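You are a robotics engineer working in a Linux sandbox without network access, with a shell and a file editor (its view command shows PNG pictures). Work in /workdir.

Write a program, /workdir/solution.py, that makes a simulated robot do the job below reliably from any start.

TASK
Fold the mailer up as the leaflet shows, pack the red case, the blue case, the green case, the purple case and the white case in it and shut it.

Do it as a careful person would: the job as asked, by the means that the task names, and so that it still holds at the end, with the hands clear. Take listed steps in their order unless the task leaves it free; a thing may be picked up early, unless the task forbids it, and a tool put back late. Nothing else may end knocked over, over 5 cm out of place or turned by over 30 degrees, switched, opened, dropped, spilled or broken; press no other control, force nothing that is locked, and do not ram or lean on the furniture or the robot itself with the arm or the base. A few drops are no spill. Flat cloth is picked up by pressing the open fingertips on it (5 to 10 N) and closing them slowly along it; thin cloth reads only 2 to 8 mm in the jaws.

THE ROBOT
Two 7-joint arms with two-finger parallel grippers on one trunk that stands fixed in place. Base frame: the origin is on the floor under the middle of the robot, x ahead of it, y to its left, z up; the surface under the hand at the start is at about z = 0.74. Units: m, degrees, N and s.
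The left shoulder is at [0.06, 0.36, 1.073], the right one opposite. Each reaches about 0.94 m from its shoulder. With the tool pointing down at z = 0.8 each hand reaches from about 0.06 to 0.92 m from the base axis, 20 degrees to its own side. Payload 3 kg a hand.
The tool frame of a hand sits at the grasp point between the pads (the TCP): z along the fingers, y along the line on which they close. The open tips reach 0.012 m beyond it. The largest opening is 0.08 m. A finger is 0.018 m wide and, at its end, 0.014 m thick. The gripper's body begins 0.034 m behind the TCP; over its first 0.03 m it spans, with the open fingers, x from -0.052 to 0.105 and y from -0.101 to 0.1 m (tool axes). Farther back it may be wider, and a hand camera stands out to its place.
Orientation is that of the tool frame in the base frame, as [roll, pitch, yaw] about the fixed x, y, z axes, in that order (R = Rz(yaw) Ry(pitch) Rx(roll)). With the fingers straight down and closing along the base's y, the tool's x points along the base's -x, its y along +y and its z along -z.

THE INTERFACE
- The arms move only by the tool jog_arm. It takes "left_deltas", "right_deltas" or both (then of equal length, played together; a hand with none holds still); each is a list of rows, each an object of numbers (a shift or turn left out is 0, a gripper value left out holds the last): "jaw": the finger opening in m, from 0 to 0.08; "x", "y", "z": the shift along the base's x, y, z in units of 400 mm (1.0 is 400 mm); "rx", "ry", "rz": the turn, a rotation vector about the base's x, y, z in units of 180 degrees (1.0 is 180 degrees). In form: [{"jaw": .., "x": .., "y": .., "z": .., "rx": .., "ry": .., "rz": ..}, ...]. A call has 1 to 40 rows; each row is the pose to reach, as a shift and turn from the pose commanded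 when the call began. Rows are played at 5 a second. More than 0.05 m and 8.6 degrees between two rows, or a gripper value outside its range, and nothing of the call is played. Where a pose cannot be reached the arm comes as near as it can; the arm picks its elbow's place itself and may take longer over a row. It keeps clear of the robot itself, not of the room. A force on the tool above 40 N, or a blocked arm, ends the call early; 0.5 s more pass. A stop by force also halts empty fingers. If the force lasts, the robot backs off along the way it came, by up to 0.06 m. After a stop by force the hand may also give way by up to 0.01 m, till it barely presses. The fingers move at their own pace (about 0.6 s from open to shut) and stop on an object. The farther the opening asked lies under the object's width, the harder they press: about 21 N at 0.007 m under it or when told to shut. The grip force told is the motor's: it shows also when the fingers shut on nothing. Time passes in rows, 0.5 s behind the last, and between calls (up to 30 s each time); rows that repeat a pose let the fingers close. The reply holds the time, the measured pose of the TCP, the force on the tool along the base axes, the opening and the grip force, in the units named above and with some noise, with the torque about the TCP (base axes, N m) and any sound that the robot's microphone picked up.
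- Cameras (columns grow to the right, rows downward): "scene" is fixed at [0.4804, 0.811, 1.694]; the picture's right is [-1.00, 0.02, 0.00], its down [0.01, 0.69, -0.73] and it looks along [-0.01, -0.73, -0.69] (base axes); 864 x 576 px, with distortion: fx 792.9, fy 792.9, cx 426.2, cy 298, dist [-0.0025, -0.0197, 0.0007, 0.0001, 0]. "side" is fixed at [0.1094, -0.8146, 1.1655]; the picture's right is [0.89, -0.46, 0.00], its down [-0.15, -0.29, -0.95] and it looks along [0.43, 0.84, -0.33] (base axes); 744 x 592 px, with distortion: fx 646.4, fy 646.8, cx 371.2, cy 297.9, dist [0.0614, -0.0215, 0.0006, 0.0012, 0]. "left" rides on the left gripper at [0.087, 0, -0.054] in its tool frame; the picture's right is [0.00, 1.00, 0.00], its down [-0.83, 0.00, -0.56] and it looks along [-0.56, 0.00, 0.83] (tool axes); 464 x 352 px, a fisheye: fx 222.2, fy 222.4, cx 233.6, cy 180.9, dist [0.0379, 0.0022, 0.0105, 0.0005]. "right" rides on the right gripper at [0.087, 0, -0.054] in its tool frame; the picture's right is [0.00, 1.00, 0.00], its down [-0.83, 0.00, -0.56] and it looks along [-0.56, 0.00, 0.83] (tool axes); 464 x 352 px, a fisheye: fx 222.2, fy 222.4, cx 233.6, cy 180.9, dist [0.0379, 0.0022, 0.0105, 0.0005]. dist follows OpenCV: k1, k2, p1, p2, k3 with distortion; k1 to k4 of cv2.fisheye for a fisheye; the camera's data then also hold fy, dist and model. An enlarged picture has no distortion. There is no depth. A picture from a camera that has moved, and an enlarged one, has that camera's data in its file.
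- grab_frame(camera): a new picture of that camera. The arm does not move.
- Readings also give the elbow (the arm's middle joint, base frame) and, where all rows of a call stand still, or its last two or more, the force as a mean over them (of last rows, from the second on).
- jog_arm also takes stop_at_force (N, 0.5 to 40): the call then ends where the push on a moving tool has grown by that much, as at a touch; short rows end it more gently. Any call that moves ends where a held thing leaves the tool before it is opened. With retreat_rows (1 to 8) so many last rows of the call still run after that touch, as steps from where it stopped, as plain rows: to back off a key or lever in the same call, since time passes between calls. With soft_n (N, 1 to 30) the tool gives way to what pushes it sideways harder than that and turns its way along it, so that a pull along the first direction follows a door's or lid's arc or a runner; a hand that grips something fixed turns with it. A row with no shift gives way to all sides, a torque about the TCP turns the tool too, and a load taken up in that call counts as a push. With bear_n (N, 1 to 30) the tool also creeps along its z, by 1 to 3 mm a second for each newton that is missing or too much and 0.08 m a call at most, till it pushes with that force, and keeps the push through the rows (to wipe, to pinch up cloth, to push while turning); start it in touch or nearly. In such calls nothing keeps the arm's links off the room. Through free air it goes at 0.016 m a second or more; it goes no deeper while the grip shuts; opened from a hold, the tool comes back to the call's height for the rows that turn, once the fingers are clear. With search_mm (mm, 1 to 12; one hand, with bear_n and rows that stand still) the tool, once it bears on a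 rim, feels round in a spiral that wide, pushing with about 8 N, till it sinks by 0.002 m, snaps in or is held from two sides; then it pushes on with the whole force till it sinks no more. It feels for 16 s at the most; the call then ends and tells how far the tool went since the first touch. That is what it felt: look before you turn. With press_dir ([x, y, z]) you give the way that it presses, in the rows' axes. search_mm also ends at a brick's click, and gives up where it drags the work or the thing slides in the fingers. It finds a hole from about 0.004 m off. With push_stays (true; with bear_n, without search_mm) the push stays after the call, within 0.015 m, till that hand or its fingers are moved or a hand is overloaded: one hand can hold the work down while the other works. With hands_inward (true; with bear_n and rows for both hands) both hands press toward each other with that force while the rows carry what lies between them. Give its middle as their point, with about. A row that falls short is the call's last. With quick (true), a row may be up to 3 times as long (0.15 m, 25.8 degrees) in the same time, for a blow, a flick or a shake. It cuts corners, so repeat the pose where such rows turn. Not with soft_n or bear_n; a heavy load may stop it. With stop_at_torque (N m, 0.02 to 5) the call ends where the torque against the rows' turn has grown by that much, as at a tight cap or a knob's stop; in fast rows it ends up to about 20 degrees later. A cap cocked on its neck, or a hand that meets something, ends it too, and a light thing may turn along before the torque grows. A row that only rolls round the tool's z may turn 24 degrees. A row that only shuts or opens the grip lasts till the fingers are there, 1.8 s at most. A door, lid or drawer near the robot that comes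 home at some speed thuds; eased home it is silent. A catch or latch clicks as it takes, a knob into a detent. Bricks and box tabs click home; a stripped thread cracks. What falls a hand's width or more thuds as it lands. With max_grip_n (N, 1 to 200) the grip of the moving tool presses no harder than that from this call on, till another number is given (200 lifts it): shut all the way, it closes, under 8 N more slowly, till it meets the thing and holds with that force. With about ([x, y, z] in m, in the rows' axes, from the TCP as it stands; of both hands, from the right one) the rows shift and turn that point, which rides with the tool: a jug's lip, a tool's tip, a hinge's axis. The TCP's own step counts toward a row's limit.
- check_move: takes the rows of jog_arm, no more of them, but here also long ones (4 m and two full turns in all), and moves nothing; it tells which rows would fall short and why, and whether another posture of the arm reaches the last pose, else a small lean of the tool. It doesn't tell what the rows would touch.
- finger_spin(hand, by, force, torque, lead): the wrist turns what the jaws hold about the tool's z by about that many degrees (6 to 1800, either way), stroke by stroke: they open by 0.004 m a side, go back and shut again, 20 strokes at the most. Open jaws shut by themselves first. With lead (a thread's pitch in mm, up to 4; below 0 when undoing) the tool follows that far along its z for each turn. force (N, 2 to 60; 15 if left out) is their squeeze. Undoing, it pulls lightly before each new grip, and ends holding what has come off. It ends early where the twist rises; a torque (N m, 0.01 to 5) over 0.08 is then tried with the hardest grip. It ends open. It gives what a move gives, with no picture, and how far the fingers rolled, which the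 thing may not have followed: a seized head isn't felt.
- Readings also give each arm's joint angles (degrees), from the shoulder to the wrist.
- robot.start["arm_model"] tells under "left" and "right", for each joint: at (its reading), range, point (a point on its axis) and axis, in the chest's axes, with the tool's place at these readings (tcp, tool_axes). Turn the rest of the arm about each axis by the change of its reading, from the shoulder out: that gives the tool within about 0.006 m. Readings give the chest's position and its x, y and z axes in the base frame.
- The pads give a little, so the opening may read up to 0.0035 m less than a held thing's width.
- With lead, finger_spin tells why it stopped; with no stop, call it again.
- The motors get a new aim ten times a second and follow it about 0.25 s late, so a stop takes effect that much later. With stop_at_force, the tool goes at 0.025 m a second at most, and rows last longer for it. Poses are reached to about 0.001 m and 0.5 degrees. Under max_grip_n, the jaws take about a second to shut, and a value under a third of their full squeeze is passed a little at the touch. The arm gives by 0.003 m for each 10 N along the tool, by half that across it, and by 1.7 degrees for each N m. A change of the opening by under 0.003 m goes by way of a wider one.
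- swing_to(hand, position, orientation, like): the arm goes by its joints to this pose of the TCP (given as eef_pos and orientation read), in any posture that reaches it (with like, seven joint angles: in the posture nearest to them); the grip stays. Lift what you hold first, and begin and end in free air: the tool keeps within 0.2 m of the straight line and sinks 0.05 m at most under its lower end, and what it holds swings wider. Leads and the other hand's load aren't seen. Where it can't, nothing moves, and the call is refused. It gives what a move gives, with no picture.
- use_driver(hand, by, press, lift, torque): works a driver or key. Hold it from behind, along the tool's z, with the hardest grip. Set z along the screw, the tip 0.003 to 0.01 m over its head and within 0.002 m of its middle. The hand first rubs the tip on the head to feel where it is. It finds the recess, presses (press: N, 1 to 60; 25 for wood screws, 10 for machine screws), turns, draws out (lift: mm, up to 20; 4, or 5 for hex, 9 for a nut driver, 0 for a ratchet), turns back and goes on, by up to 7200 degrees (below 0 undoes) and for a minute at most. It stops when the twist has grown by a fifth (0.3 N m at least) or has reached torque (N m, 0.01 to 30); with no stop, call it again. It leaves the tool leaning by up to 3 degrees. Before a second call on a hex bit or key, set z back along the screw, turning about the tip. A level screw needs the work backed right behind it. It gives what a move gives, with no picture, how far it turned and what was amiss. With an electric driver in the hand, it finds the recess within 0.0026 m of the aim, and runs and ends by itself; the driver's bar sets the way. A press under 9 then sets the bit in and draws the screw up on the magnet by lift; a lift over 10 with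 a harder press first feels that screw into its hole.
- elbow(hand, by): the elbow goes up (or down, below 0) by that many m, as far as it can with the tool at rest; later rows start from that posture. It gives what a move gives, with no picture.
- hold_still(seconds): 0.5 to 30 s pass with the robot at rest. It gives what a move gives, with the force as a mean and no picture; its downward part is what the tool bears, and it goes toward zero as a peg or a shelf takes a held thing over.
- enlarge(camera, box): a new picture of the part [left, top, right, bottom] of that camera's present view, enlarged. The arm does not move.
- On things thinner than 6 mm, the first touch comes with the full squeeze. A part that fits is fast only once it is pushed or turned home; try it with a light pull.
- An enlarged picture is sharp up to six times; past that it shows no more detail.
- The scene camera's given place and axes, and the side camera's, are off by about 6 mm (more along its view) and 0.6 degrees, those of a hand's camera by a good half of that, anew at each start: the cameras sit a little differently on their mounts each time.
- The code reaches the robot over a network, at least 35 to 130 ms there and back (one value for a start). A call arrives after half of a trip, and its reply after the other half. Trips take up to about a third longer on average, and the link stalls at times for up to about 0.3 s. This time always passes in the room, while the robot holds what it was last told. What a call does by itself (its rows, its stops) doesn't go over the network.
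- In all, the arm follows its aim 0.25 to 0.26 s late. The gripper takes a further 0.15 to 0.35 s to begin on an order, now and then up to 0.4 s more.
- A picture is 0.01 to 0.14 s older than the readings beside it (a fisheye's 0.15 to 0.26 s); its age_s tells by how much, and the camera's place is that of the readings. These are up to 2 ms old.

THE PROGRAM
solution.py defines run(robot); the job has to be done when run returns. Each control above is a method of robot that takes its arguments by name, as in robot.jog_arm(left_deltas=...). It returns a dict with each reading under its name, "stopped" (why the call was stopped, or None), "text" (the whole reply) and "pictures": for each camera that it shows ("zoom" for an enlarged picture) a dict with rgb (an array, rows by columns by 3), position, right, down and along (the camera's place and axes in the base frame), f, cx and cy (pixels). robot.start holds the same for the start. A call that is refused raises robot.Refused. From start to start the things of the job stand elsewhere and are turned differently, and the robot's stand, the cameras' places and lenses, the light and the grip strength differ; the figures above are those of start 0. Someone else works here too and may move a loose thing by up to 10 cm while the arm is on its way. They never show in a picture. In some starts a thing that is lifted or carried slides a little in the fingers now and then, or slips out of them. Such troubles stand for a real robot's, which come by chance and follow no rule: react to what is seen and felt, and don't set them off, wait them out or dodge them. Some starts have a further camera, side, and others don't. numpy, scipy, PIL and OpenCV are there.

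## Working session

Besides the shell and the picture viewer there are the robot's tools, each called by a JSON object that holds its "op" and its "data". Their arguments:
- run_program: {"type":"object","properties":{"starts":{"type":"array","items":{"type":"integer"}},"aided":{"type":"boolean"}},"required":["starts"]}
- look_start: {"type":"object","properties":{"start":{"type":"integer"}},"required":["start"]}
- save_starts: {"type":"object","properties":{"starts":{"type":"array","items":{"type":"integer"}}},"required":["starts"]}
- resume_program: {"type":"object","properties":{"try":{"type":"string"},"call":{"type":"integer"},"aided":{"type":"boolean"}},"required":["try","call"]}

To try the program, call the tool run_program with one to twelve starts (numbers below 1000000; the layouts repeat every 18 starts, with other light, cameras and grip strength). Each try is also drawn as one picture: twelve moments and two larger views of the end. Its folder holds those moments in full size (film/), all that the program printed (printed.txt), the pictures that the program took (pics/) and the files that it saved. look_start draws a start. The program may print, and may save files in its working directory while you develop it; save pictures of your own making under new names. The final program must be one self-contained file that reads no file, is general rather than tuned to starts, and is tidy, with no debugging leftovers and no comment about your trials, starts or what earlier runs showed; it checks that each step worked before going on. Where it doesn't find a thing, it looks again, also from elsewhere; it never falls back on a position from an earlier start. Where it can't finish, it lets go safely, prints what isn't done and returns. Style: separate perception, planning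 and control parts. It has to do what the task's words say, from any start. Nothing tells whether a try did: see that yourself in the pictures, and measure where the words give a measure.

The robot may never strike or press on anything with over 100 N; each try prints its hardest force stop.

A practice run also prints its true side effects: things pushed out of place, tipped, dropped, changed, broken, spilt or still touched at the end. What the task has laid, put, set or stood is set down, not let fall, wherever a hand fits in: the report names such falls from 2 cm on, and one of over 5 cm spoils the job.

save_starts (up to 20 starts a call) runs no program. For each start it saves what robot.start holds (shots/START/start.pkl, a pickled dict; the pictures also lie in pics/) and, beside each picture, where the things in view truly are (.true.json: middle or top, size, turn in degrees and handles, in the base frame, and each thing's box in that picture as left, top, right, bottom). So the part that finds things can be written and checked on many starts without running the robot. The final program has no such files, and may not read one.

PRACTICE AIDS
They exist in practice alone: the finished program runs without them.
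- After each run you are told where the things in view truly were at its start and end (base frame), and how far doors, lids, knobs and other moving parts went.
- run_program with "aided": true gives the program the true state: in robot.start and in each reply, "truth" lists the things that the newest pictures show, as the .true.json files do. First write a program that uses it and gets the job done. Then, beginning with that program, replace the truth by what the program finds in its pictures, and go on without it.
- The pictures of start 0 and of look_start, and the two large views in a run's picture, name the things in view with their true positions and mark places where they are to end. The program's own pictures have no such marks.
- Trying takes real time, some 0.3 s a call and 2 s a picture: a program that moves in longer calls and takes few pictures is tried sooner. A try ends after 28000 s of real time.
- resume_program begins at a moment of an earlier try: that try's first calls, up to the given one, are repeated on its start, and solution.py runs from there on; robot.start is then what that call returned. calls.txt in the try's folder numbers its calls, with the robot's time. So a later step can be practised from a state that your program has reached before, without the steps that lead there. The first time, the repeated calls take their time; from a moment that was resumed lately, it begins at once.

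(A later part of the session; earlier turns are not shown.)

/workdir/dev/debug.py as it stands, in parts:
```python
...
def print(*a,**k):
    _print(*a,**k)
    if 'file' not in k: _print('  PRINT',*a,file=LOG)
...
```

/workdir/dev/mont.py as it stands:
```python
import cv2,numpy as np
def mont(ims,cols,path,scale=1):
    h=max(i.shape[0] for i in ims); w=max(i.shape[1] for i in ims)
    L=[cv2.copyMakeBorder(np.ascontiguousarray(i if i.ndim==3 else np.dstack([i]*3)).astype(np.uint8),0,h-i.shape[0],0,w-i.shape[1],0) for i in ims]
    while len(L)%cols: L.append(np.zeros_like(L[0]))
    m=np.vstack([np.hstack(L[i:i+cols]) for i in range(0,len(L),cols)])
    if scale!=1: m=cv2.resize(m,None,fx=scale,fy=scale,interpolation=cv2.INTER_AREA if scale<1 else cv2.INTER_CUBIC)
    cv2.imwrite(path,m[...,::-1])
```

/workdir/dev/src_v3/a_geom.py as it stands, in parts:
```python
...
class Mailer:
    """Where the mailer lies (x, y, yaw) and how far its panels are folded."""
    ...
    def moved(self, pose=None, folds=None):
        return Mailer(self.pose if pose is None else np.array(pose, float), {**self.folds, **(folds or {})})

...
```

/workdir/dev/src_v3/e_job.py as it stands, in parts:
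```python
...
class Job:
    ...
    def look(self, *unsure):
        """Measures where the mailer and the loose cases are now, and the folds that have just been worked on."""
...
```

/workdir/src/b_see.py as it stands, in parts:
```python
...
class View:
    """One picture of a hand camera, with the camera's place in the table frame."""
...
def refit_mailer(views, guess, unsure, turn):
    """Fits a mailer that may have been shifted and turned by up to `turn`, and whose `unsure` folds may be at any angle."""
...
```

```bash
cd /workdir; head -5 runs/110_start133/calls.txt | cut -c1-300; sed -n '100,345p' runs/110_start133/calls.txt | cut -c1-110 | grep -nE 'grab|reach|stop' | head -70; ls runs | grep -E 'start(7|25|43|61|79|97|115)$'
```

```text
1 2.6 s jog_arm
2 2.8 s grab_frame
3 3.0 s grab_frame
4 5.5 s jog_arm
5 5.6 s grab_frame
19:118 291.1 s grab_frame
20:119 291.2 s grab_frame
65:164 389.1 s grab_frame
66:165 389.3 s grab_frame
96:195 450.0 s grab_frame
97:196 450.1 s grab_frame
139:238 530.5 s grab_frame
140:239 530.6 s grab_frame
151:250 553.9 s grab_frame
152:251 554.0 s grab_frame
175:274 616.8 s grab_frame
176:275 617.0 s grab_frame
199:298 680.6 s grab_frame
200:299 680.8 s grab_frame
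211:310 704.1 s grab_frame
212:311 704.3 s grab_frame
222:321 724.6 s grab_frame
223:322 724.8 s grab_frame
233:332 745.7 s grab_frame
234:333 745.9 s grab_frame
244:343 766.9 s grab_frame
245:344 767.1 s grab_frame
002_start7
053_start7
055_start7
069_start7
073_start7
075_start7
080_start43
082_start61
099_start115
```

View /workdir/runs/110_start133/film.png

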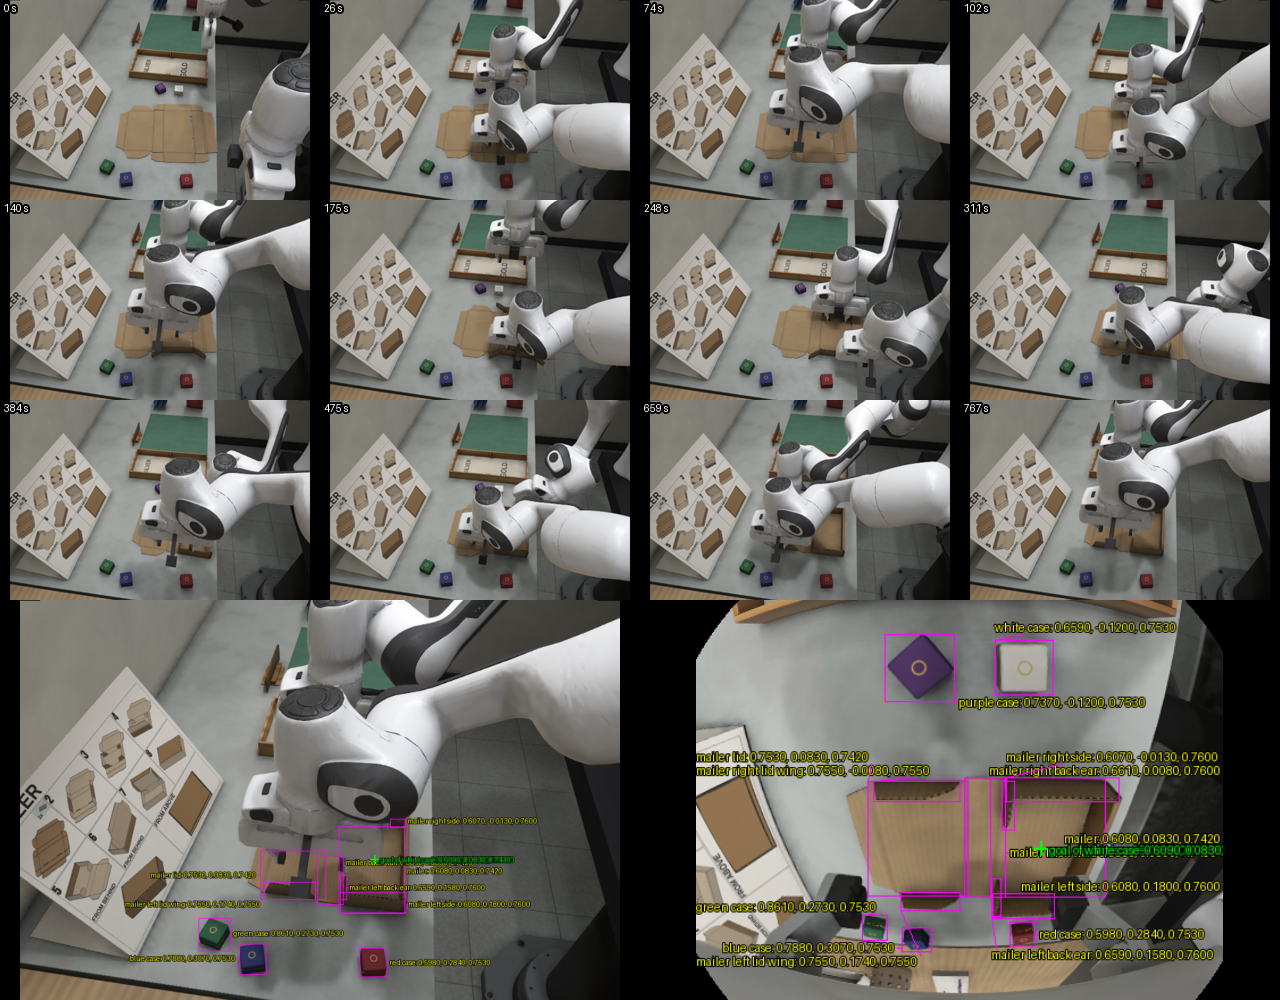

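```bash
cd /workdir; cat dev/x_look.py; cat dev/x_reach.py; ./mk dev 0; for r in 080_start43 082_start61 075_start7; do ./lg $r | grep -E '==|mailer|OOR' | cut -c1-200; grep FIT runs/$r/log.txt | head -0; done
```

```text
_ff=Job.fold_front
def _fold_front(self):
    folds={'front wall': 90, 'wall top': 82, 'inner wall': 97}
    self.mailer=self.mailer.moved(folds=folds); self.look(*folds); _ff(self)
Job.fold_front=_fold_front

def run(robot):
    arms=Arms(robot)
    arms.travel({'right':Pose(vec(300,-650,300),tool(270)),'left':Pose(vec(560,100,170),tool(180))})
    for x in 400,450,500,550,600:
        o=f'{x}: '
        for y in range(-300,501,50):
            res=''
            for lean,h in (-28,13),(33,21.5):
                p=Grasp('left',180,lean,17).pose((x,y),h)
                rows=rows_along(arms.aims,{'left':[p.at_height(170),p.shifted(z=58),p]},100,20)['left']
                t=robot.check_move(left_deltas=arms._deltas('left',rows))['text']
                res+='s' if 'stretched' in t else '6' if 'joint 6' in t else 'x' if 'short by' in t else '.'
            o+=f' {y}({stretch("left",vec(x,y)):.0f}){res}'
        print(o)
    print(t[:400]); print([j['range'] for j in robot.start['arm_model']['left']['joints']] if 'joints' in robot.start['arm_model']['left'] else robot.start['arm_model']['left'].keys())
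== 080_start43
  mailer [641.1  82.3 -83. ] edge [499.    2.2   0.2] station [572.6  82.5 -89.8] lead -1
366 832s shut_lid<shut |l 1,97.2,107.7 F1,-1,-0 j0.1/31 |  left hand OOR: row 12 (row 12: the arm is stretched; short by 0.02 m and 1.0 degrees)
367 833s _cross<travel |l -2,95.9,180.2 F0,-0,0 j0.1/32 |  left hand OOR: row 3 (row 3: the arm is stretched; short by 0.021 m and 0.0 degrees)
== 082_start61
  mailer [642.2  83.6 -83.2] edge [500.   0.   0.] station [574.  85. -90.] lead -1
342 806s shut_lid<shut |l 0,101.6,108.4 F-0,-0,0 j0.0/34 |  left hand OOR: row 12 (row 12: the arm is stretched; short by 0.017 m and 1.0 degrees)
343 807s _cross<travel |l -2,102.8,180.6 F1,-0,0 j0.0/34 |  left hand OOR: row 3 (row 3: the arm is stretched; short by 0.02 m and 0.0 degrees)
344 808s _cross<travel |l -1,101.1,196.0 F1,-1,1 j0.0/33 |  left hand OOR: row 1 (row 1: the arm is stretched; short by 0.009 m and 0.0 degrees)
345 809s _cross<travel |l -1,100.7,200.3 F-0,1,0 j0.0/33 |  left hand OOR: row 1 (row 1: the arm is stretched; short by 0.03 m and 0.0 degrees)
== 075_start7
```

{"op": "run_program", "data": {"starts": [133], "aided": true}}

```text
start 133: the program ran to its end; ended at 10 s after 9 calls; force stops 0; side effects: none; picture: runs/111_start133/film.png
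truly, at the start (base frame, m): mailer middle [0.642, 0.082, 0.741], turned -83.0 degrees; red case middle [0.598, 0.284, 0.753], turned -169.0 degrees; mailer inside top [0.643, 0.083, 0.743], turned -83.0 degrees; blue case middle [0.788, 0.307, 0.753], turned 107.0 degrees; green case middle [0.861, 0.273, 0.753], turned 75.0 degrees; purple case middle [0.737, -0.12, 0.753], turned -52.0 degrees; white case middle [0.659, -0.12, 0.753], turned -176.0 degrees; mailer right front ear middle [0.58, -0.041, 0.741], turned to 0.0 degrees (shut 90.0, open 0.0); mailer right side middle [0.655, -0.032, 0.741], turned to 0.0 degrees (shut 90.0, open 0.0); mailer right back ear middle [0.729, -0.023, 0.741], turned to 0.0 degrees (shut 90.0, open 0.0); mailer front wall middle [0.567, 0.074, 0.741], turned to -0.0 degrees (shut 90.0, open 0.0); mailer wall top middle [0.545, 0.071, 0.741], turned to -0.0 degrees (shut 90.0, open 0.0); mailer inner wall middle [0.524, 0.068, 0.741], turned to -0.0 degrees (shut 90.0, open 0.0); mailer left front ear middle [0.553, 0.188, 0.741], turned to 0.0 degrees (shut 90.0, open 0.0); wooden cloth tray middle [0.714, -0.27, 0.76], turned -90.0 degrees; mailer left side middle [0.628, 0.197, 0.741], turned to 0.0 degrees (shut 90.0, open 0.0)
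truly, at the end (base frame, m): mailer middle [0.642, 0.082, 0.741], turned -83.0 degrees; red case middle [0.598, 0.284, 0.753], turned -169.0 degrees; mailer inside top [0.643, 0.083, 0.743], turned -83.0 degrees; blue case middle [0.788, 0.307, 0.753], turned 107.0 degrees; green case middle [0.861, 0.273, 0.753], turned 75.0 degrees; purple case middle [0.737, -0.12, 0.753], turned -52.0 degrees; white case middle [0.659, -0.12, 0.753], turned -176.0 degrees; mailer left back ear middle [0.702, 0.205, 0.741], turned to 0.0 degrees (shut 90.0, open 0.0); mailer right side middle [0.655, -0.032, 0.741], turned to 0.0 degrees (shut 90.0, open 0.0); mailer right back ear middle [0.729, -0.023, 0.741], turned to 0.0 degrees (shut 90.0, open 0.0); mailer left side middle [0.628, 0.197, 0.741], turned to 0.0 degrees (shut 90.0, open 0.0); mailer left lid wing middle [0.776, 0.204, 0.741], turned to 0.0 degrees (shut 90.0, open 0.0); mailer right front ear middle [0.58, -0.041, 0.741], turned to 0.0 degrees (shut 90.0, open 0.0); mailer right lid wing middle [0.801, -0.005, 0.741], turned to 0.0 degrees (shut 90.0, open 0.0); mailer back wall middle [0.716, 0.091, 0.741], turned to -0.0 degrees (shut 90.0, open 0.0); mailer left front ear middle [0.553, 0.188, 0.741], turned to 0.0 degrees (shut 90.0, open 0.0)
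truly, parts that move: mailer right front ear turns from 90 (shut) to 0 (open) degrees: 0 at the start, 0 to 0 on the way, 0 at the end; mailer right side turns from 90 (shut) to 0 (open) degrees: 0 at the start, 0 to 0 on the way, 0 at the end; mailer right back ear turns from 90 (shut) to 0 (open) degrees: 0 at the start, 0 to 0 on the way, 0 at the end; mailer front wall turns from 90 (shut) to 0 (open) degrees: -0 at the start, -0 to -0 on the way, -0 at the end; mailer wall top turns from 90 (shut) to 0 (open) degrees: -0 at the start, -0 to -0 on the way, -0 at the end; mailer inner wall turns from 90 (shut) to 0 (open) degrees: -0 at the start, -0 to -0 on the way, -0 at the end; mailer left front ear turns from 90 (shut) to 0 (open) degrees: 0 at the start, 0 to 0 on the way, 0 at the end; mailer left side turns from 90 (shut) to 0 (open) degrees: 0 at the start, 0 to 0 on the way, 0 at the end
```

```bash
cd /workdir; ./lg 111; ls runs/110_start133/pics | tail -30 | tr '\n' ' '; cat > dev/x_at.py <<'EOF'

_restore=restore
def restore(job,S):
    global FIRST
    _restore(job,S); FIRST=AT
    f={f'side{s:+}':91 for s in (1,-1)}; f.update({f'{e} ear{s:+}':90 for s in (1,-1) for e in ('front','back')})
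    if AT>4 or UNSURE: f.update({'front wall': 90, 'wall top': 82, 'inner wall': 97})
    if AT>5: f.update({'wing+1':94,'wing-1':94})
    job.mailer=job.mailer.moved(job.station,f); job.look(*UNSURE)
EOF
echo 'AT=4; UNSURE=()' > /tmp/at.py; ./mk dev 5 111_start133 1 dev/x_at.py /tmp/at.py
```

```text
== 111_start133
  mailer [642.   82.9 -83.3] edge [500.   0.   0.] station [574.  85. -90.] lead -1
#### END 9 10 s
  TRUE clicks 0 fw=-0 wt=-0 iw=-0 bw=-0 s+=0 fe+=0 be+=0 w+=0 s-=0 fe-=0 be-=0 w-=0 | r[-206.  -19.   13.]t0 b[-206.  172.   13.]t0 g[-163.  241.   13.]t0 p[212.  70.  13.]t0 w[203.  -8.  13.]t0
281_right.json 281_right.png 292_left.json 292_left.png 293_right.json 293_right.png 318_left.json 318_left.png 319_right.json 319_right.png 344_left.json 344_left.png 345_right.json 345_right.png 357_left.json 357_left.png 358_right.json 358_right.png 368_left.json 368_left.png 369_right.json 369_right.png 380_left.json 380_left.png 381_right.json 381_right.png 391_left.json 391_left.png 392_right.json 392_right.png resume /workdir/runs/111_start133 call 9
```

{"op": "resume_program", "data": {"try": "110_start133", "call": 167, "aided": true}}

```text
start 133: the program ran to its end; ended at 715 s after 145 calls; force stops 0; side effects: none; picture: runs/112_start133/film.png
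truly, at the start (base frame, m): mailer middle [0.642, 0.082, 0.741], turned -83.0 degrees; red case middle [0.598, 0.284, 0.753], turned -169.0 degrees; mailer inside top [0.643, 0.083, 0.743], turned -83.0 degrees; blue case middle [0.788, 0.307, 0.753], turned 107.0 degrees; green case middle [0.861, 0.273, 0.753], turned 75.0 degrees; purple case middle [0.737, -0.12, 0.753], turned -52.0 degrees; white case middle [0.659, -0.12, 0.753], turned -176.0 degrees; mailer right front ear middle [0.58, -0.041, 0.741], turned to 0.0 degrees (shut 90.0, open 0.0); mailer right side middle [0.655, -0.032, 0.741], turned to 0.0 degrees (shut 90.0, open 0.0); mailer right back ear middle [0.729, -0.023, 0.741], turned to 0.0 degrees (shut 90.0, open 0.0); mailer front wall middle [0.567, 0.074, 0.741], turned to -0.0 degrees (shut 90.0, open 0.0); mailer wall top middle [0.545, 0.071, 0.741], turned to -0.0 degrees (shut 90.0, open 0.0); mailer inner wall middle [0.524, 0.068, 0.741], turned to -0.0 degrees (shut 90.0, open 0.0); mailer left front ear middle [0.553, 0.188, 0.741], turned to 0.0 degrees (shut 90.0, open 0.0); wooden cloth tray middle [0.714, -0.27, 0.76], turned -90.0 degrees; mailer left side middle [0.628, 0.197, 0.741], turned to 0.0 degrees (shut 90.0, open 0.0)
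truly, at the end (base frame, m): mailer middle [0.601, 0.085, 0.742], turned -90.0 degrees; red case middle [0.598, 0.284, 0.753], turned -169.0 degrees; mailer inside top [0.603, 0.085, 0.743], turned -90.0 degrees; blue case middle [0.788, 0.307, 0.753], turned 107.0 degrees; green case middle [0.861, 0.273, 0.753], turned 75.0 degrees; purple case middle [0.737, -0.12, 0.753], turned -52.0 degrees; white case middle [0.659, -0.12, 0.753], turned -176.0 degrees; mailer right side middle [0.601, -0.011, 0.76], turned to 90.2 degrees (shut 90.0, open 0.0); mailer right back ear middle [0.654, 0.01, 0.76], turned to 89.1 degrees (shut 90.0, open 0.0); mailer left side middle [0.601, 0.182, 0.76], turned to 90.0 degrees (shut 90.0, open 0.0); mailer left back ear middle [0.652, 0.161, 0.76], turned to 94.8 degrees (shut 90.0, open 0.0); mailer right front ear middle [0.548, 0.011, 0.76], turned to 89.5 degrees (shut 90.0, open 0.0); mailer left front ear middle [0.548, 0.159, 0.76], turned to 89.5 degrees (shut 90.0, open 0.0); mailer right lid wing middle [0.749, -0.006, 0.755], turned to 95.3 degrees (shut 90.0, open 0.0); mailer left lid wing middle [0.749, 0.176, 0.755], turned to 93.3 degrees (shut 90.0, open 0.0); mailer wall top middle [0.547, 0.085, 0.779], turned to 81.7 degrees (shut 90.0, open 0.0)
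truly, parts that move: mailer right front ear turns from 90 (shut) to 0 (open) degrees: 0 at the start, -68.1 to 149 on the way, 89.5 at the end; mailer right side turns from 90 (shut) to 0 (open) degrees: 0 at the start, 0 to 157.1 on the way, 90.2 at the end; mailer right back ear turns from 90 (shut) to 0 (open) degrees: 0 at the start, -68.1 to 153.4 on the way, 89.1 at the end; mailer front wall turns from 90 (shut) to 0 (open) degrees: -0 at the start, -0 to 91.4 on the way, 89.2 at the end; mailer wall top turns from 90 (shut) to 0 (open) degrees: -0 at the start, -0 to 98.7 on the way, 81.7 at the end; mailer inner wall turns from 90 (shut) to 0 (open) degrees: -0 at the start, -0 to 122.8 on the way, 97.1 at the end; mailer left front ear turns from 90 (shut) to 0 (open) degrees: 0 at the start, -61.9 to 144.1 on the way, 89.5 at the end; mailer left side turns from 90 (shut) to 0 (open) degrees: 0 at the start, 0 to 155.1 on the way, 90 at the end
Looking again: the finger did not meet the front edge
Looking again: the inner wall would not go down
```

```bash
cd /workdir; head -8 runs/112_start133/log.txt | cut -c1-220; ./lg 112_start133 4 | cut -c1-150 | head -90; grep -E ' M-?[0-9]' runs/112_start133/log.txt | tail -12 | cut -c1-150
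```

```text
10 396s _cross<travel |l -130,42.7,170.8 F-1,-0,0 j79.6/0 |r 130,43.1,169.8 F-0,1,0 j80.0/0 | iw=67 s+=90 fe+=87 be+=89 s-=90 fe-=87 be-=95 M-3.0,17.0,-91 t0
  FIT 2v matched 0.75 cpu 0.2 err [0.3 1.1 0.1] 
#### 4 folding and latching the front wall (call 12, 396 s)
13 399s _cross<travel |l -65,84.5,170.4 F0,0,-0 j79.6/0 |r 180,27.7,199.2 F0,0,0 j80.0/0 | 
14 401s swing_elbow<pin J[[-32, 45, 57, 104, -37, 52, -52], [0, 23, 28, 111, -14, 49, -55]] | 
15 403s _cross<travel |l -64,84.9,58.0 F-0,-0,-1 j79.6/0 | 
16 405s descend<lower |l -64,85.1,20.8 F1,-1,-0 j79.6/0 | 
17 408s feel_for<touch |l -64,85.4,16.4 F-1,-1,0 j79.6/0 |  touch
== 112_start133
#### 4 folding and latching the front wall (call 12, 396 s)
14 401s swing_elbow<pin J[[-32, 45, 57, 104, -37, 52, -52], [0, 23, 28, 111, -14, 49, -55]] | 
16 405s descend<lower |l -64,85.1,20.8 F1,-1,-0 j79.6/0 | 
17 408s feel_for<touch |l -64,85.4,16.4 F-1,-1,0 j79.6/0 |  touch
18 410s hold_down<hold_down |l -64,86.4,16.0 F-2,-5,20 j79.4/0 | 
20 416s descend<lower |l y85.5 F24 |r 62,-178.1,-7.3 F-1,-0,0 j27.8/0 | 
21 422s raise_front<fold_front |l y85.5 F23 |r 63,-160.2,-5.9 F1,0,0 j27.8/0 | 
  PRINT Looking again: the finger did not meet the front edge
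22 424s let_go<fold_front |l y151.9 F21 |r 432,28.4,110.1 F1,-0,-0 j27.8/0 | 
27 432s swing_elbow<raise_elbows J[[-6, 10, 21, 135, -5, 36, -71], [3, 22, 30, 119, -16, 43, -46]] | 
  FIT 2v matched 0.94 cpu 0.6 err [0.5 0.6 0.3] fw=54/53 wt=49/55 iw=-1/67
29 437s swing_elbow<pin J[[-34, 48, 60, 103, -42, 54, -49], [-2, 14, 32, 123, -10, 45, -53]] | 
31 441s descend<lower |l -65,84.4,19.8 F0,0,-1 j79.4/0 | 
32 443s feel_for<touch |l -65,85.5,16.5 F0,-0,-1 j79.4/0 |  touch
33 446s hold_down<hold_down |l -64,86.3,15.9 F-3,-5,20 j79.4/0 |  M1.6,1.5,-90 t0
35 449s descend<lower |l y85.5 F23 |r 63,-111.6,71.7 F0,0,1 j28.5/0 | 
36 452s raise_front<fold_front |l y85.6 F23 |r 62,-57.9,64.6 F0,0,1 j28.5/0 | 
37 458s wait<raise_front |l y86.5 F23 | 
38 459s raise_front<fold_front |l y85.6 F23 |r 62,-52.8,59.1 F-1,-0,0 j28.5/0 | 
39 461s raise_front<fold_front |l y85.5 F22 |r 62,-51.4,55.0 F0,-1,3 j28.8/0 | 
40 462s raise_front<fold_front |l y85.5 F22 |r 62,-51.3,53.6 F3,-4,8 j29.0/1 | wt=62 iw=63
41 463s raise_front<fold_front |l y85.5 F22 |r 62,-51.5,52.9 F5,-4,13 j29.0/1 | fw=50 wt=69 iw=55
42 464s raise_front<fold_front |l y85.7 F25 |r 62,-48.7,57.2 F1,-5,7 j34.2/1 | 
43 467s hold_down<hold_down |l -65,85.7,16.2 F-2,0,13 j79.4/0 |r y-48.6 F9 | 
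44 469s press_inner_wall<fold_front |l y85.6 F13 |r 62,-45.2,52.6 F5,-7,15 j34.5/2 | 
45 471s press_inner_wall<fold_front |l y85.5 F13 |r 61,-48.2,56.8 F2,-4,8 j34.1/1 | fw=52 wt=72 iw=51
46 473s press_inner_wall<fold_front |l y85.5 F13 |r 62,-44.7,52.7 F4,-5,15 j34.4/2 | 
47 474s press_inner_wall<fold_front |l y85.5 F13 |r 61,-47.9,56.6 F0,-4,7 j34.1/0 | 
48 477s press_inner_wall<fold_front |l y85.5 F13 |r 61,-45.0,52.3 F2,-6,14 j34.4/2 | 
49 478s press_inner_wall<fold_front |l y85.5 F13 |r 61,-48.0,56.6 F0,-3,7 j34.0/0 | 
50 480s press_inner_wall<fold_front |l y85.5 F13 |r 61,-45.1,52.4 F2,-5,13 j34.7/2 | 
51 482s press_inner_wall<fold_front |l y85.6 F12 |r 61,-42.5,50.1 F6,-10,23 j35.5/4 | fe+=90
52 484s press_inner_wall<fold_front |l y85.5 F13 |r 61,-48.2,56.2 F0,-4,6 j34.1/1 | fe+=87
53 486s press_inner_wall<fold_front |l y85.5 F13 |r 61,-45.0,52.1 F2,-6,14 j34.5/2 | fw=50
54 488s press_inner_wall<fold_front |l y85.5 F13 |r 61,-48.0,56.0 F0,-4,6 j34.4/1 | 
  PRINT Looking again: the inner wall would not go down
55 489s let_go<fold_front |l y151.7 F12 |r 546,26.7,109.9 F0,1,-0 j33.8/0 | wt=57 iw=54
59 495s swing_elbow<raise_elbows J[[-4, 9, 20, 135, -5, 37, -70], [8, 20, 25, 119, -12, 43, -49]] | 
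  FIT 2v matched 1.00 cpu 0.6 err [-0.3  0.5 -0.3] fw=52/51 wt=49/57 iw=65/54
61 500s swing_elbow<pin J[[-32, 45, 57, 103, -38, 52, -51], [4, 14, 26, 123, -8, 45, -55]] | 
63 505s descend<lower |l -65,84.8,21.2 F-1,-0,0 j79.4/0 | 
64 507s feel_for<touch |l -65,85.3,16.4 F-1,1,1 j79.5/0 |  touch
65 509s hold_down<hold_down |l -65,85.5,15.9 F-3,-5,20 j80.0/0 | 
67 514s descend<lower |l y85.4 F24 |r 62,-67.1,59.2 F-1,-1,0 j79.9/0 | 
68 518s raise_creased_front<fold_front |l y86.1 F22 |r 62,-36.8,67.3 F-0,-3,-2 j80.0/0 | fw=85 fe+=89 M1.4,0.9,-90 t0
69 521s raise_creased_front<fold_front |l y86.0 F23 |r 62,-59.5,47.9 F0,-2,-0 j19.9/1 | fw=83
70 522s raise_creased_front<fold_front |l y85.4 F24 |r 62,-54.3,48.9 F1,-2,-1 j20.4/1 | iw=61
71 525s hold_down<hold_down |l -65,85.3,16.0 F0,1,13 j79.8/0 |r y-54.0 F3 | 
72 526s press_inner_wall<fold_front |l y85.2 F13 |r 62,-51.9,46.7 F-0,-1,2 j19.7/1 | wt=62 iw=68
73 528s press_inner_wall<fold_front |l y85.3 F13 |r 62,-49.3,41.9 F-0,-2,3 j20.2/2 | fw=85 wt=68 iw=76
74 530s press_inner_wall<fold_front |l y85.3 F13 |r 62,-48.3,37.4 F-0,-1,3 j20.0/2 | wt=70 iw=80
75 531s press_inner_wall<fold_front |l y85.3 F13 |r 62,-48.0,33.8 F-0,-1,3 j20.0/2 | fw=87 wt=73 iw=82
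76 533s press_inner_wall<fold_front |l y85.3 F13 |r 63,-47.4,26.7 F0,-2,2 j20.1/2 | iw=86
77 535s press_inner_wall<fold_front |l y85.2 F13 |r 63,-47.3,20.7 F-0,0,2 j20.0/1 | wt=75 iw=89
78 536s press_inner_wall<fold_front |l y85.3 F13 |r 62,-47.2,17.9 F-0,1,1 j19.3/1 | 
79 538s squeeze_front<fold_front |l y85.0 F13 |r 62,-50.6,17.3 F0,1,0 j14.1/1 | wt=70 iw=103
80 540s squeeze_front<fold_front |l y85.3 F13 |r 62,-52.8,17.4 F-2,2,-0 j9.2/29 | fw=90 iw=111
81 542s fold_front |l -170,59.5,166.9 F0,0,-0 j79.9/0 | fe-=90
82 544s latch_front<fold_front |r 62,-52.4,17.3 F1,-1,5 j9.1/15 | 
83 545s latch_front<fold_front |r 62,-52.3,17.2 F2,-2,9 j9.1/15 | 
84 546s latch_front<fold_front |r 62,-52.1,16.9 F3,-3,11 j9.0/12 | wt=72 iw=108
85 548s latch_front<fold_front |r 62,-52.0,16.7 F3,-2,12 j9.0/12 | wt=76 iw=105
86 549s latch_front<fold_front |r 61,-52.2,15.1 F2,-1,10 j9.1/9 | wt=78 iw=102
87 551s latch_front<fold_front |r 61,-52.1,15.0 F3,-2,12 j9.1/9 |  M0.7,1.8,-90 t0
88 552s latch_front<fold_front |r 61,-52.1,14.9 F3,-1,13 j9.1/6 | 
89 553s latch_front<fold_front |r 61,-52.0,14.9 F2,-3,17 j9.0/14 | 
90 555s latch_front<fold_front |r 62,-52.7,16.8 F1,-0,0 j9.0/14 |  M2.7,0.8,-90 t1
91 556s grip<latch_front |r 62,-52.8,17.5 F0,-0,-0 j24.3/0 | 
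92 558s latch_front<fold_front |r 62,-28.2,21.7 F-0,0,-0 j80.1/0 | 
96 564s swing_elbow<raise_elbows J[[-6, 9, 21, 135, -5, 37, -70], [-7, 25, 41, 118, -23, 45, -42]] | 
  FIT 2v matched 0.99 cpu 0.5 err [ 0.5  1.2 -0.4] fw=89/89 wt=81/78 iw=97/100
98 568s descend<lower |r 53,-53.0,58.3 F-0,-1,-1 j0.0/23 | 
99 572s press_tabs<fold_front |r 53,-52.3,53.2 F0,-0,1 j0.0/22 | wt=82 iw=97 heard: click, click touch
100 573s press_tabs<fold_front |r 54,-53.2,70.3 F1,-1,-1 j0.0/23 | 
102 578s descend<lower |r -53,-54.0,57.7 F0,-1,1 j0.0/23 | 
103 582s press_tabs<fold_front |r -53,-53.0,53.1 F0,0,2 j0.0/22 |  touch
104 583s press_tabs<fold_front |r -53,-53.6,69.7 F0,-1,0 j0.0/23 | 
  FIT 2v matched 0.99 cpu 0.6 err [ 0.2  0.8 -0.5] fw=90/89 wt=81/82 iw=97/97
10 396s _cross<travel |l -130,42.7,170.8 F-1,-0,0 j79.6/0 |r 130,43.1,169.8 F-0,1,0 j80.0/0 | iw=67 s+=90 fe+=87 be+=89 s-=90 fe-=87 be-=95 M-3.0,17.0
33 446s hold_down<hold_down |l -64,86.3,15.9 F-3,-5,20 j79.4/0 |  M1.6,1.5,-90 t0
68 518s raise_creased_front<fold_front |l y86.1 F22 |r 62,-36.8,67.3 F-0,-3,-2 j80.0/0 | fw=85 fe+=89 M1.4,0.9,-90 t0
87 551s latch_front<fold_front |r 61,-52.1,15.0 F3,-2,12 j9.1/9 |  M0.7,1.8,-90 t0
90 555s latch_front<fold_front |r 62,-52.7,16.8 F1,-0,0 j9.0/14 |  M2.7,0.8,-90 t1
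114 604s _cross<travel |l y155.1 F28 |r 135,152.7,59.8 F1,-0,-0 j0.0/23 |  M1.5,0.4,-90 t0
122 626s fold_panel<fold_wings |l y155.8 F28 |r 95,157.4,42.0 F1,-1,12 j0.0/23 | w+=101 M1.6,1.2,-90 t0
146 691s fold_panel<fold_wings |l 98,155.5,35.3 F4,-0,2 j0.0/23 |r y155.5 F28 | w-=100 M-0.2,0.1,-90 t0
```

```bash
cd /workdir; sed -n 260,300p src/b_see.py; cat dev/load.py; cat dev/drift.py | head -30; grep -h 'FIT.*fw=' runs/*/log.txt | grep '/' | grep -vE 'fw=(8[0-9]|9[0-9])/(89|90)' | cut -c1-120; grep -l 'FIT.*fw=[0-7]\?[0-9]/' runs/*/log.txt | tr '\n' ' '
```

```text
def refit_mailer(views, guess, unsure, turn):
    """Fits a mailer that may have been shifted and turned by up to `turn`, and whose `unsure` folds may be at any angle."""
    loose = {**{name: 3 for name, angle in guess.folds.items() if angle}, **dict.fromkeys(unsure, 8)}
    shapes = [guess] + [guess.moved(folds=folds) for folds in OPEN_LIDS if 'lid' in unsure]
    fits = []
    for search, shape in itertools.product((False, True), shapes):
        fit = fit_mailer(views, search_mailer(views, shape, range(-turn, turn + 1, 6)) if search else shape, loose)
        if unsure:
            mailer = shape.moved(fit.mailer.pose)
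            for name in unsure:
                mailer = best_fold(views, mailer, name)
            fit = fit_mailer(views, mailer, loose, reaches=(6, 4, 3))
        fits.append(fit)
        if fit.matched > 0.8:
            break
    return max(fits, key=lambda fit: fit.matched)


@dataclass
class Case:
    name: str
    pose: np.ndarray        # x, y and the yaw of one of its sides
    merit: float = 0.0      # of the sighting
    height: float = CASE_HEIGHT / 2         # of its middle
    tumbled: bool = False   # it may lie any way up
    tilt: float = 0.0       # about the level axis across the yaw

    def tipped(self):
        return abs(self.tilt) > 30

    def lies_flat(self):
        return not self.tipped() and self.height < 24

    def extent(self):
        """Half of its size along the yaw, across it and upward."""
        return abs(rot('y', self.tilt)) @ HALF_CASE

    def top(self):
        return self.height + self.extent()[2]
import glob,pickle,sys,os
sys.path.insert(0,'/workdir/dev')
from mont import mont
exec(''.join(open(f).read() for f in sorted(glob.glob('/workdir/src/[a-e]_*.py'))))
np.set_printoptions(precision=2,suppress=True,linewidth=200)
def overlay(v,m,match=None,z=2):
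    im=cv2.resize(v.picture['rgb'],None,fx=z,fy=z,interpolation=cv2.INTER_CUBIC)
    cs,_=cv2.findContours(cv2.resize(v.clear.astype(np.uint8),None,fx=z,fy=z,interpolation=0),cv2.RETR_LIST,1); cv2.drawContours(im,cs,-1,(0,0,255),1)
    if m is not None:
        cs,_=cv2.findContours(v.silhouette(m,z),cv2.RETR_LIST,1); cv2.drawContours(im,cs,-1,(255,0,0),1)
    if match is not None:
        for e in match[2]: cv2.circle(im,tuple(np.round((e+.5)*z-.5).astype(int).tolist()),1,(0,255,0),-1)
    return im
import sys,glob,pickle,numpy as np,re
for d in sorted(glob.glob('/workdir/runs/'+sys.argv[1]+'*')):
    try: S=pickle.load(open(d+'/states.pkl','rb'))
    except Exception: continue
    if 1 not in S: continue
    e=S[1]['table'][1]
    print(d[-7:],' '.join(f"{k}:{S[k]['mailer']['pose'][0]-e[0]:.0f},{S[k]['mailer']['pose'][1]:.0f},{S[k]['mailer']['pose'][2]:.0f}" for k in S if k>2))
  FIT 2v matched 0.91 cpu 1.5 err [-0.9 -0.5 -0.3] fw=19/0 wt=1/0 iw=73/0
  FIT 2v matched 0.96 cpu 1.6 err [ 0.6 -0.2 -0.5] fw=19/2 wt=-3/140 iw=84/6
  FIT 2v matched 0.94 cpu 3.5 err [-0.2 -1.1  0. ] fe+=85/60 fe-=84/6 be-=86/-8 fw=0/-0 wt=1/0 iw=2/1
  FIT 2v matched 0.97 cpu 1.7 err [-1.1  0.6 -0.2] s+=90/84 fw=38/42 wt=75/57 iw=97/24
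  FIT 2v matched 0.91 cpu 3.6 err [-0.5  0.3 -0.1] s+=89/82 s-=88/81 fw=20/53 wt=14/10 iw=-8/8
  FIT 2v matched 0.96 cpu 1.6 err [-0.5  0.3  0.4] fw=19/19 wt=8/1 iw=8/1
  FIT 2v matched 0.99 cpu 4.3 err [ 0.4 -0.3 -0.2] fw=50/52 wt=66/54 iw=-0/9
  FIT 2v matched 0.98 cpu 1.5 err [-0.3 -0.  -0. ] fe+=75/84 fw=46/88 wt=53/47 iw=48/71
  FIT 2v matched 0.93 cpu 3.9 err [-0.6  0.4 -0.3] fe+=75/84 fw=42/54 wt=75/35 iw=97/72
  FIT 2v matched 0.97 cpu 3.4 err [-0.3  0.  -0.4] s-=88/82 fw=50/52 wt=17/5 iw=-7/1
  FIT 2v matched 0.89 cpu 3.2 err [-0.2  0.1  0.4] s+=84/77 s-=85/76 fw=47/56 wt=44/26 iw=-3/2
  FIT 2v matched 0.97 cpu 2.0 err [0.5 0.3 0.1] fw=46/53 wt=56/35 iw=51/70
  FIT 2v matched 0.97 cpu 1.6 err [ 0.3 -0.2 -0.1] fw=47/53 wt=57/35 iw=50/71
  FIT 2v matched 0.95 cpu 1.9 err [-0.5  0.3 -0.5] s-=93/80 fw=0/0 wt=2/-0 iw=2/-0
  FIT 2v matched 0.96 cpu 1.6 err [-0.4  0.5 -0.3] fe-=78/85 fw=46/88 wt=57/33 iw=50/71
  FIT 2v matched 0.89 cpu 1.4 err [-0.9  0.5 -0.7] fw=79/78 wt=69/54 iw=0/21
  FIT 2v matched 0.95 cpu 1.4 err [ 0.   0.5 -0.6] fw=51/91 wt=60/48 iw=-10/1
  FIT 2v matched 0.95 cpu 2.0 err [-0.8 -0.3 -0.4] s+=97/91 s-=96/89 fe-=78/86 fw=51/91 wt=50/88 iw=1/1
  FIT 2v matched 0.98 cpu 1.8 err [ 0.   0.6 -0.6] fw=52/91 wt=49/46 iw=-1/1
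  FIT 2v matched 0.96 cpu 2.0 err [-1.5  0.2 -0.5] fw=54/53 wt=60/58 iw=48/51
  FIT 2v matched 0.99 cpu 1.5 err [-0.9 -0.1 -0.3] fw=53/53 wt=52/58 iw=51/44
  FIT 2v matched 0.82 cpu 1.2 err [-0.3  0.5 -0.7] fw=89/46 wt=81/68 iw=97/54 w+=102/96 w-=102/95 f=4/-99
  FIT 2v matched 0.81 cpu 1.5 err [-0.5  1.  -0.4] fw=89/40 wt=81/69 iw=97/57 w+=103/96 w-=102/95 f=3/-99
  FIT 2v matched 0.81 cpu 1.2 err [-0.6  1.  -0.3] fw=89/37 wt=81/68 iw=97/59 w+=102/96 w-=102/95 f=3/-99
  FIT 2v matched 0.79 cpu 1.4 err [-0.7  1.2 -0.3] fw=89/35 wt=81/65 iw=97/56 w+=103/96 w-=102/95 f=4/-99
  FIT 2v matched 0.99 cpu 1.8 err [-0.2 -0.2 -0.5] fe+=77/87 s-=97/91 fw=53/52 wt=65/57 iw=54/63
  FIT 2v matched 0.98 cpu 2.1 err [ 0.3 -0.1 -0.6] fe+=77/88 fw=53/53 wt=60/56 iw=56/64
  FIT 2v matched 0.96 cpu 2.2 err [-1.2 -0.6 -0.7] fe+=77/87 fw=53/53 wt=82/57 iw=97/65
  FIT 2v matched 0.99 cpu 1.8 err [-0.9  0.4 -0.8] fe+=77/87 fw=53/53 wt=52/44 iw=56/66
  FIT 2v matched 1.00 cpu 1.5 err [ 0.9 -0.1  0. ] fw=53/53 wt=51/57 iw=35/27
  FIT 2v matched 0.94 cpu 1.5 err [ 0.6 -0.4  0.1] fw=43/53 wt=84/16 iw=98/53
  FIT 2v matched 0.95 cpu 2.1 err [ 0.1 -0.4 -0.5] fw=43/53 wt=63/17 iw=8/45
  FIT 2v matched 0.94 cpu 2.3 err [ 0.8 -0.1 -0.1] fw=44/53 wt=55/13 iw=41/71
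  FIT 2v matched 0.19 cpu 19.6 err [-55.8   0.1 -13.8] s+=94/5 fe+=85/1 be+=95/0 s-=95/80 fe-=80/-32 be-=90/-38 fw=89/-0
  FIT 4v matched 0.15 cpu 39.9 err [-69.1   4.9 -11.5] s+=96/5 fe+=86/1 be+=95/0 s-=97/80 fe-=80/-32 be-=90/-38 fw=91/-0
  FIT 6v matched 0.15 cpu 59.5 err [-68.6   4.7 -11.2] s+=98/5 fe+=85/1 be+=95/0 s-=97/80 fe-=80/-32 be-=90/-38 fw=91/-0
  FIT 2v matched 0.81 cpu 3.3 err [9.2 5.5 0.4] be-=96/88 fw=71/89 w+=107/96 w-=104/91 f=65/55 bw=75/51 l=9/36
  FIT 2v matched 0.97 cpu 2.3 err [-0.6  0.8 -0.6] be-=96/90 fw=-0/0 wt=1/0 iw=2/-0
  FIT 2v matched 0.97 cpu 2.4 err [ 0.2  0.6 -0.7] fw=-0/0 wt=1/0 iw=2/-0
  FIT 2v matched 0.97 cpu 2.1 err [-0.9  0.2 -0.6] fw=0/0 wt=1/0 iw=2/-0
  FIT 2v matched 0.97 cpu 1.5 err [-0.3  0.7 -0.6] fw=0/0 wt=1/0 iw=1/-0
  FIT 2v matched 0.88 cpu 0.3 err [ 1.6  0.9 -0.2] be+=95/88 fw=89/-99 iw=97/-99 w+=104/95 w-=106/0
  FIT 2v matched 0.97 cpu 2.2 err [-0.1  0.1 -0.4] fw=48/53 wt=57/45 iw=54/68
  FIT 2v matched 0.96 cpu 2.2 err [-1.  -0.  -0.4] s-=97/91 fw=43/53 wt=56/21 iw=39/69
  FIT 2v matched 0.98 cpu 1.7 err [ 1.   0.2 -0.2] s-=97/90 fw=46/53 wt=55/30 iw=47/70
  FIT 2v matched 0.94 cpu 2.2 err [0.5 0.1 0.2] fw=44/53 wt=57/26 iw=40/68
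  FIT 2v matched 0.98 cpu 1.9 err [ 0.1 -0.5  0. ] s-=97/91 fw=51/52 wt=65/55 iw=55/68
  FIT 2v matched 0.98 cpu 1.5 err [-0.1 -0.9  0.3] fw=53/53 wt=61/45 iw=51/71
  FIT 2v matched 0.97 cpu 1.6 err [-1.3  0.9 -0.4] fw=49/53 wt=56/45 iw=52/68
  FIT 2v matched 0.97 cpu 1.4 err [ 0.4 -0.6  0.3] fw=50/53 wt=56/45 iw=54/70
  FIT 2v matched 0.99 cpu 0.5 err [ 1.3 -0.7  0.3] fw=50/53 wt=50/57 iw=37/24
  FIT 2v matched 0.98 cpu 0.5 err [ 1.3 -0.2 -0.4] fw=50/53 wt=54/58 iw=49/44
  FIT 2v matched 0.99 cpu 0.5 err [-1.  -0.2 -0. ] fe+=92/-99 fe-=87/-99 be-=94/88 fw=52/53 wt=50/57 iw=65/61
  FIT 2v matched 0.98 cpu 0.5 err [-0.8 -0.3 -0.5] fw=52/53 wt=50/57 iw=21/13
  FIT 2v matched 0.94 cpu 0.6 err [0.5 0.6 0.3] fw=54/53 wt=49/55 iw=-1/67
  FIT 2v matched 1.00 cpu 0.6 err [-0.3  0.5 -0.3] fw=52/51 wt=49/57 iw=65/54
runs/056_start3/log.txt runs/056_start4/log.txt runs/057_start4/log.txt runs/058_start0/log.txt runs/058_start13/log.txt runs/058_start3/log.txt runs/058_start4/log.txt runs/059_start13/log.txt runs/059_start3/log.txt runs/059_start4/log.txt runs/064_start0/log.txt runs/064_start13/log.txt runs/064_start4/log.txt runs/065_start0/log.txt runs/065_start13/log.txt runs/065_start4/log.txt runs/066_start0/log.txt runs/066_start13/log.txt runs/068_start4/log.txt runs/069_start7/log.txt runs/073_start19/log.txt runs/077_start32/log.txt runs/093_start64/log.txt runs/097_start64/log.txt runs/097_start70/log.txt runs/098_start68/log.txt runs/098_start70/log.txt runs/105_start110/log.txt runs/106_start108/log.txt runs/107_start108/log.txt runs/112_start133/log.txt 
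```

```bash
cd /workdir; cat > dev/fr_data.py <<'EOF'
exec(open('/workdir/dev/load.py').read())
TN={'front wall':'front wall','wall top':'wall top','inner wall':'inner wall'}
out=[]; nl=0
for f in sorted(glob.glob('runs/*/views.pkl')):
    if int(f[5:8])<56: continue
    try: V=pickle.load(open(f,'rb'))
    except Exception as e: continue
    for a,b in zip(V,V[1:]):
        if not(a['hand']=='left' and b['hand']=='right' and b['n']==a['n']+1 and a['guess']): continue
        g=a['guess'][1]
        if not (g.get('front wall')==90 and g.get('wall top') in (82,90) and not g.get('wing+1')): continue
        T=b['T']
        if not all('mailer '+n in T for n in TN): continue
        t=[T['mailer '+n]['now'] for n in TN]
        if t[0]>85 and t[1]+t[2]<170: continue
        out.append((f[5:-10],a['n'],t,[a,b]))
pickle.dump(out,open('/tmp/front.pkl','wb')); print(len(out),sum(o[2][0]>85 for o in out))
EOF
python3 dev/fr_data.py
cat > dev/fr_eval.py <<'EOF'
exec(open('/workdir/dev/load.py').read())
from multiprocessing import Pool
import time
cv2.setNumThreads(1)
N=('front wall','wall top','inner wall')
D=pickle.load(open('/tmp/front.pkl','rb'))
def one(k):
    r,n,t,V=D[k]
    views=[View(v['hand'],v['pic'],v['opening'],v['mount'],v['grey']) for v in V]
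    t0=time.process_time()
    f=refit_mailer(views,Mailer(*V[0]['guess']),N,30); e=[f.mailer.folds[x] for x in N]
    bad=(e[0]>80)!=(t[0]>80) or (e[1]+e[2]>70)!=(t[1]+t[2]>70) and abs(t[1]+t[2]-70)>6 or abs(e[0]-t[0])>12
    return bad,t[0]>85,f"{r} {n} true {np.round(t)} est {np.round(e)} m{f.matched:.2f} cpu{time.process_time()-t0:.1f} {'BAD' if bad else ''}"
if __name__=='__main__':
    R=Pool(4).map(one,range(len(D)))
    for bad,ok,s in R:
        if bad or not ok: print(s)
    print(sum(r[0] for r in R),'bad of',len(R))
EOF
OMP_NUM_THREADS=1 OPENBLAS_NUM_THREADS=1 timeout 550 python3 dev/fr_eval.py
```

```text
113 72
056_start3 127 true [0. 0. 0.] est [-1.  4.  4.] m0.98 cpu0.6 
056_start4 130 true [  2. 140.   6.] est [15. 57. 24.] m0.98 cpu0.6 BAD
057_start4 101 true [-0.  0.  1.] est [0. 1. 2.] m0.94 cpu1.3 
058_start0 169 true [42. 57. 24.] est [38. 75. 97.] m0.97 cpu0.6 
058_start13 113 true [53. 10.  8.] est [20. 14. -8.] m0.91 cpu1.3 BAD
058_start3 104 true [19.  1.  1.] est [19.  8.  8.] m0.96 cpu0.6 
058_start4 165 true [52. 54.  9.] est [50. 66. -0.] m0.99 cpu1.3 
059_start13 196 true [54. 35. 72.] est [51. 45. 64.] m1.00 cpu1.2 
059_start3 143 true [52.  5.  1.] est [50. 17. -7.] m0.97 cpu1.3 
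059_start3 160 true [56. 26.  2.] est [47. 44. -3.] m0.89 cpu1.3 
059_start4 143 true [53. 35. 70.] est [50. 44. 63.] m0.98 cpu0.6 
059_start4 176 true [53. 35. 71.] est [51. 45. 63.] m0.99 cpu0.6 
064_start0 136 true [ 0. -0. -0.] est [0. 2. 2.] m0.95 cpu0.6 
064_start4 149 true [78. 54. 21.] est [79. 69.  0.] m0.89 cpu0.7 
066_start0 173 true [53. 58. 51.] est [54. 46. 65.] m0.97 cpu0.6 
066_start13 165 true [53. 58. 44.] est [53. 47. 58.] m1.00 cpu0.7 
068_start4 157 true [52. 57. 63.] est [53. 50. 72.] m1.00 cpu0.6 
068_start4 186 true [53. 56. 64.] est [53. 51. 70.] m0.99 cpu0.6 
068_start4 222 true [53. 57. 65.] est [53. 82. 97.] m0.96 cpu0.6 
068_start4 251 true [53. 44. 66.] est [53. 46. 65.] m0.99 cpu0.6 
069_start7 148 true [53. 57. 27.] est [53. 51. 35.] m1.00 cpu0.6 
069_start7 186 true [53. 16. 53.] est [44. 59. 20.] m0.96 cpu0.6 
069_start7 230 true [53. 17. 45.] est [44. 57. 14.] m0.96 cpu0.6 BAD
069_start7 262 true [53. 13. 71.] est [44. 55. 41.] m0.94 cpu0.6 
077_start32 153 true [ 0.  0. -0.] est [-0.  1.  2.] m0.97 cpu0.6 
077_start32 167 true [ 0.  0. -0.] est [-0.  1.  2.] m0.97 cpu0.6 
077_start32 181 true [ 0.  0. -0.] est [0. 1. 2.] m0.97 cpu0.7 
077_start32 194 true [ 0.  0. -0.] est [0. 1. 1.] m0.97 cpu0.6 
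093_start64 168 true [53. 45. 68.] est [49. 51. 64.] m0.99 cpu0.6 
093_start64 210 true [53. 21. 69.] est [42. 61. 32.] m0.95 cpu0.6 
093_start64 250 true [53. 30. 70.] est [46. 55. 47.] m0.98 cpu0.6 
093_start64 285 true [53. 26. 68.] est [47. 41. 58.] m0.97 cpu0.6 
097_start64 177 true [52. 55. 68.] est [51. 52. 70.] m0.98 cpu0.6 
097_start70 167 true [53. 45. 71.] est [53. 50. 65.] m0.98 cpu0.6 
098_start68 156 true [53. 45. 68.] est [51. 49. 63.] m0.98 cpu0.6 
105_start110 142 true [53. 57. 24.] est [50. 58. 26.] m0.98 cpu0.6 
105_start110 172 true [53. 58. 44.] est [51. 44. 61.] m0.98 cpu0.6 
106_start108 151 true [53. 57. 61.] est [52. 50. 65.] m0.99 cpu0.6 
107_start108 208 true [53. 57. 13.] est [52. 50. 21.] m0.98 cpu0.6 
112_start133 25 true [53. 55. 67.] est [54. 49. -1.] m0.94 cpu0.5 BAD
112_start133 57 true [51. 57. 54.] est [52. 49. 65.] m1.00 cpu0.5 
4 bad of 113
```

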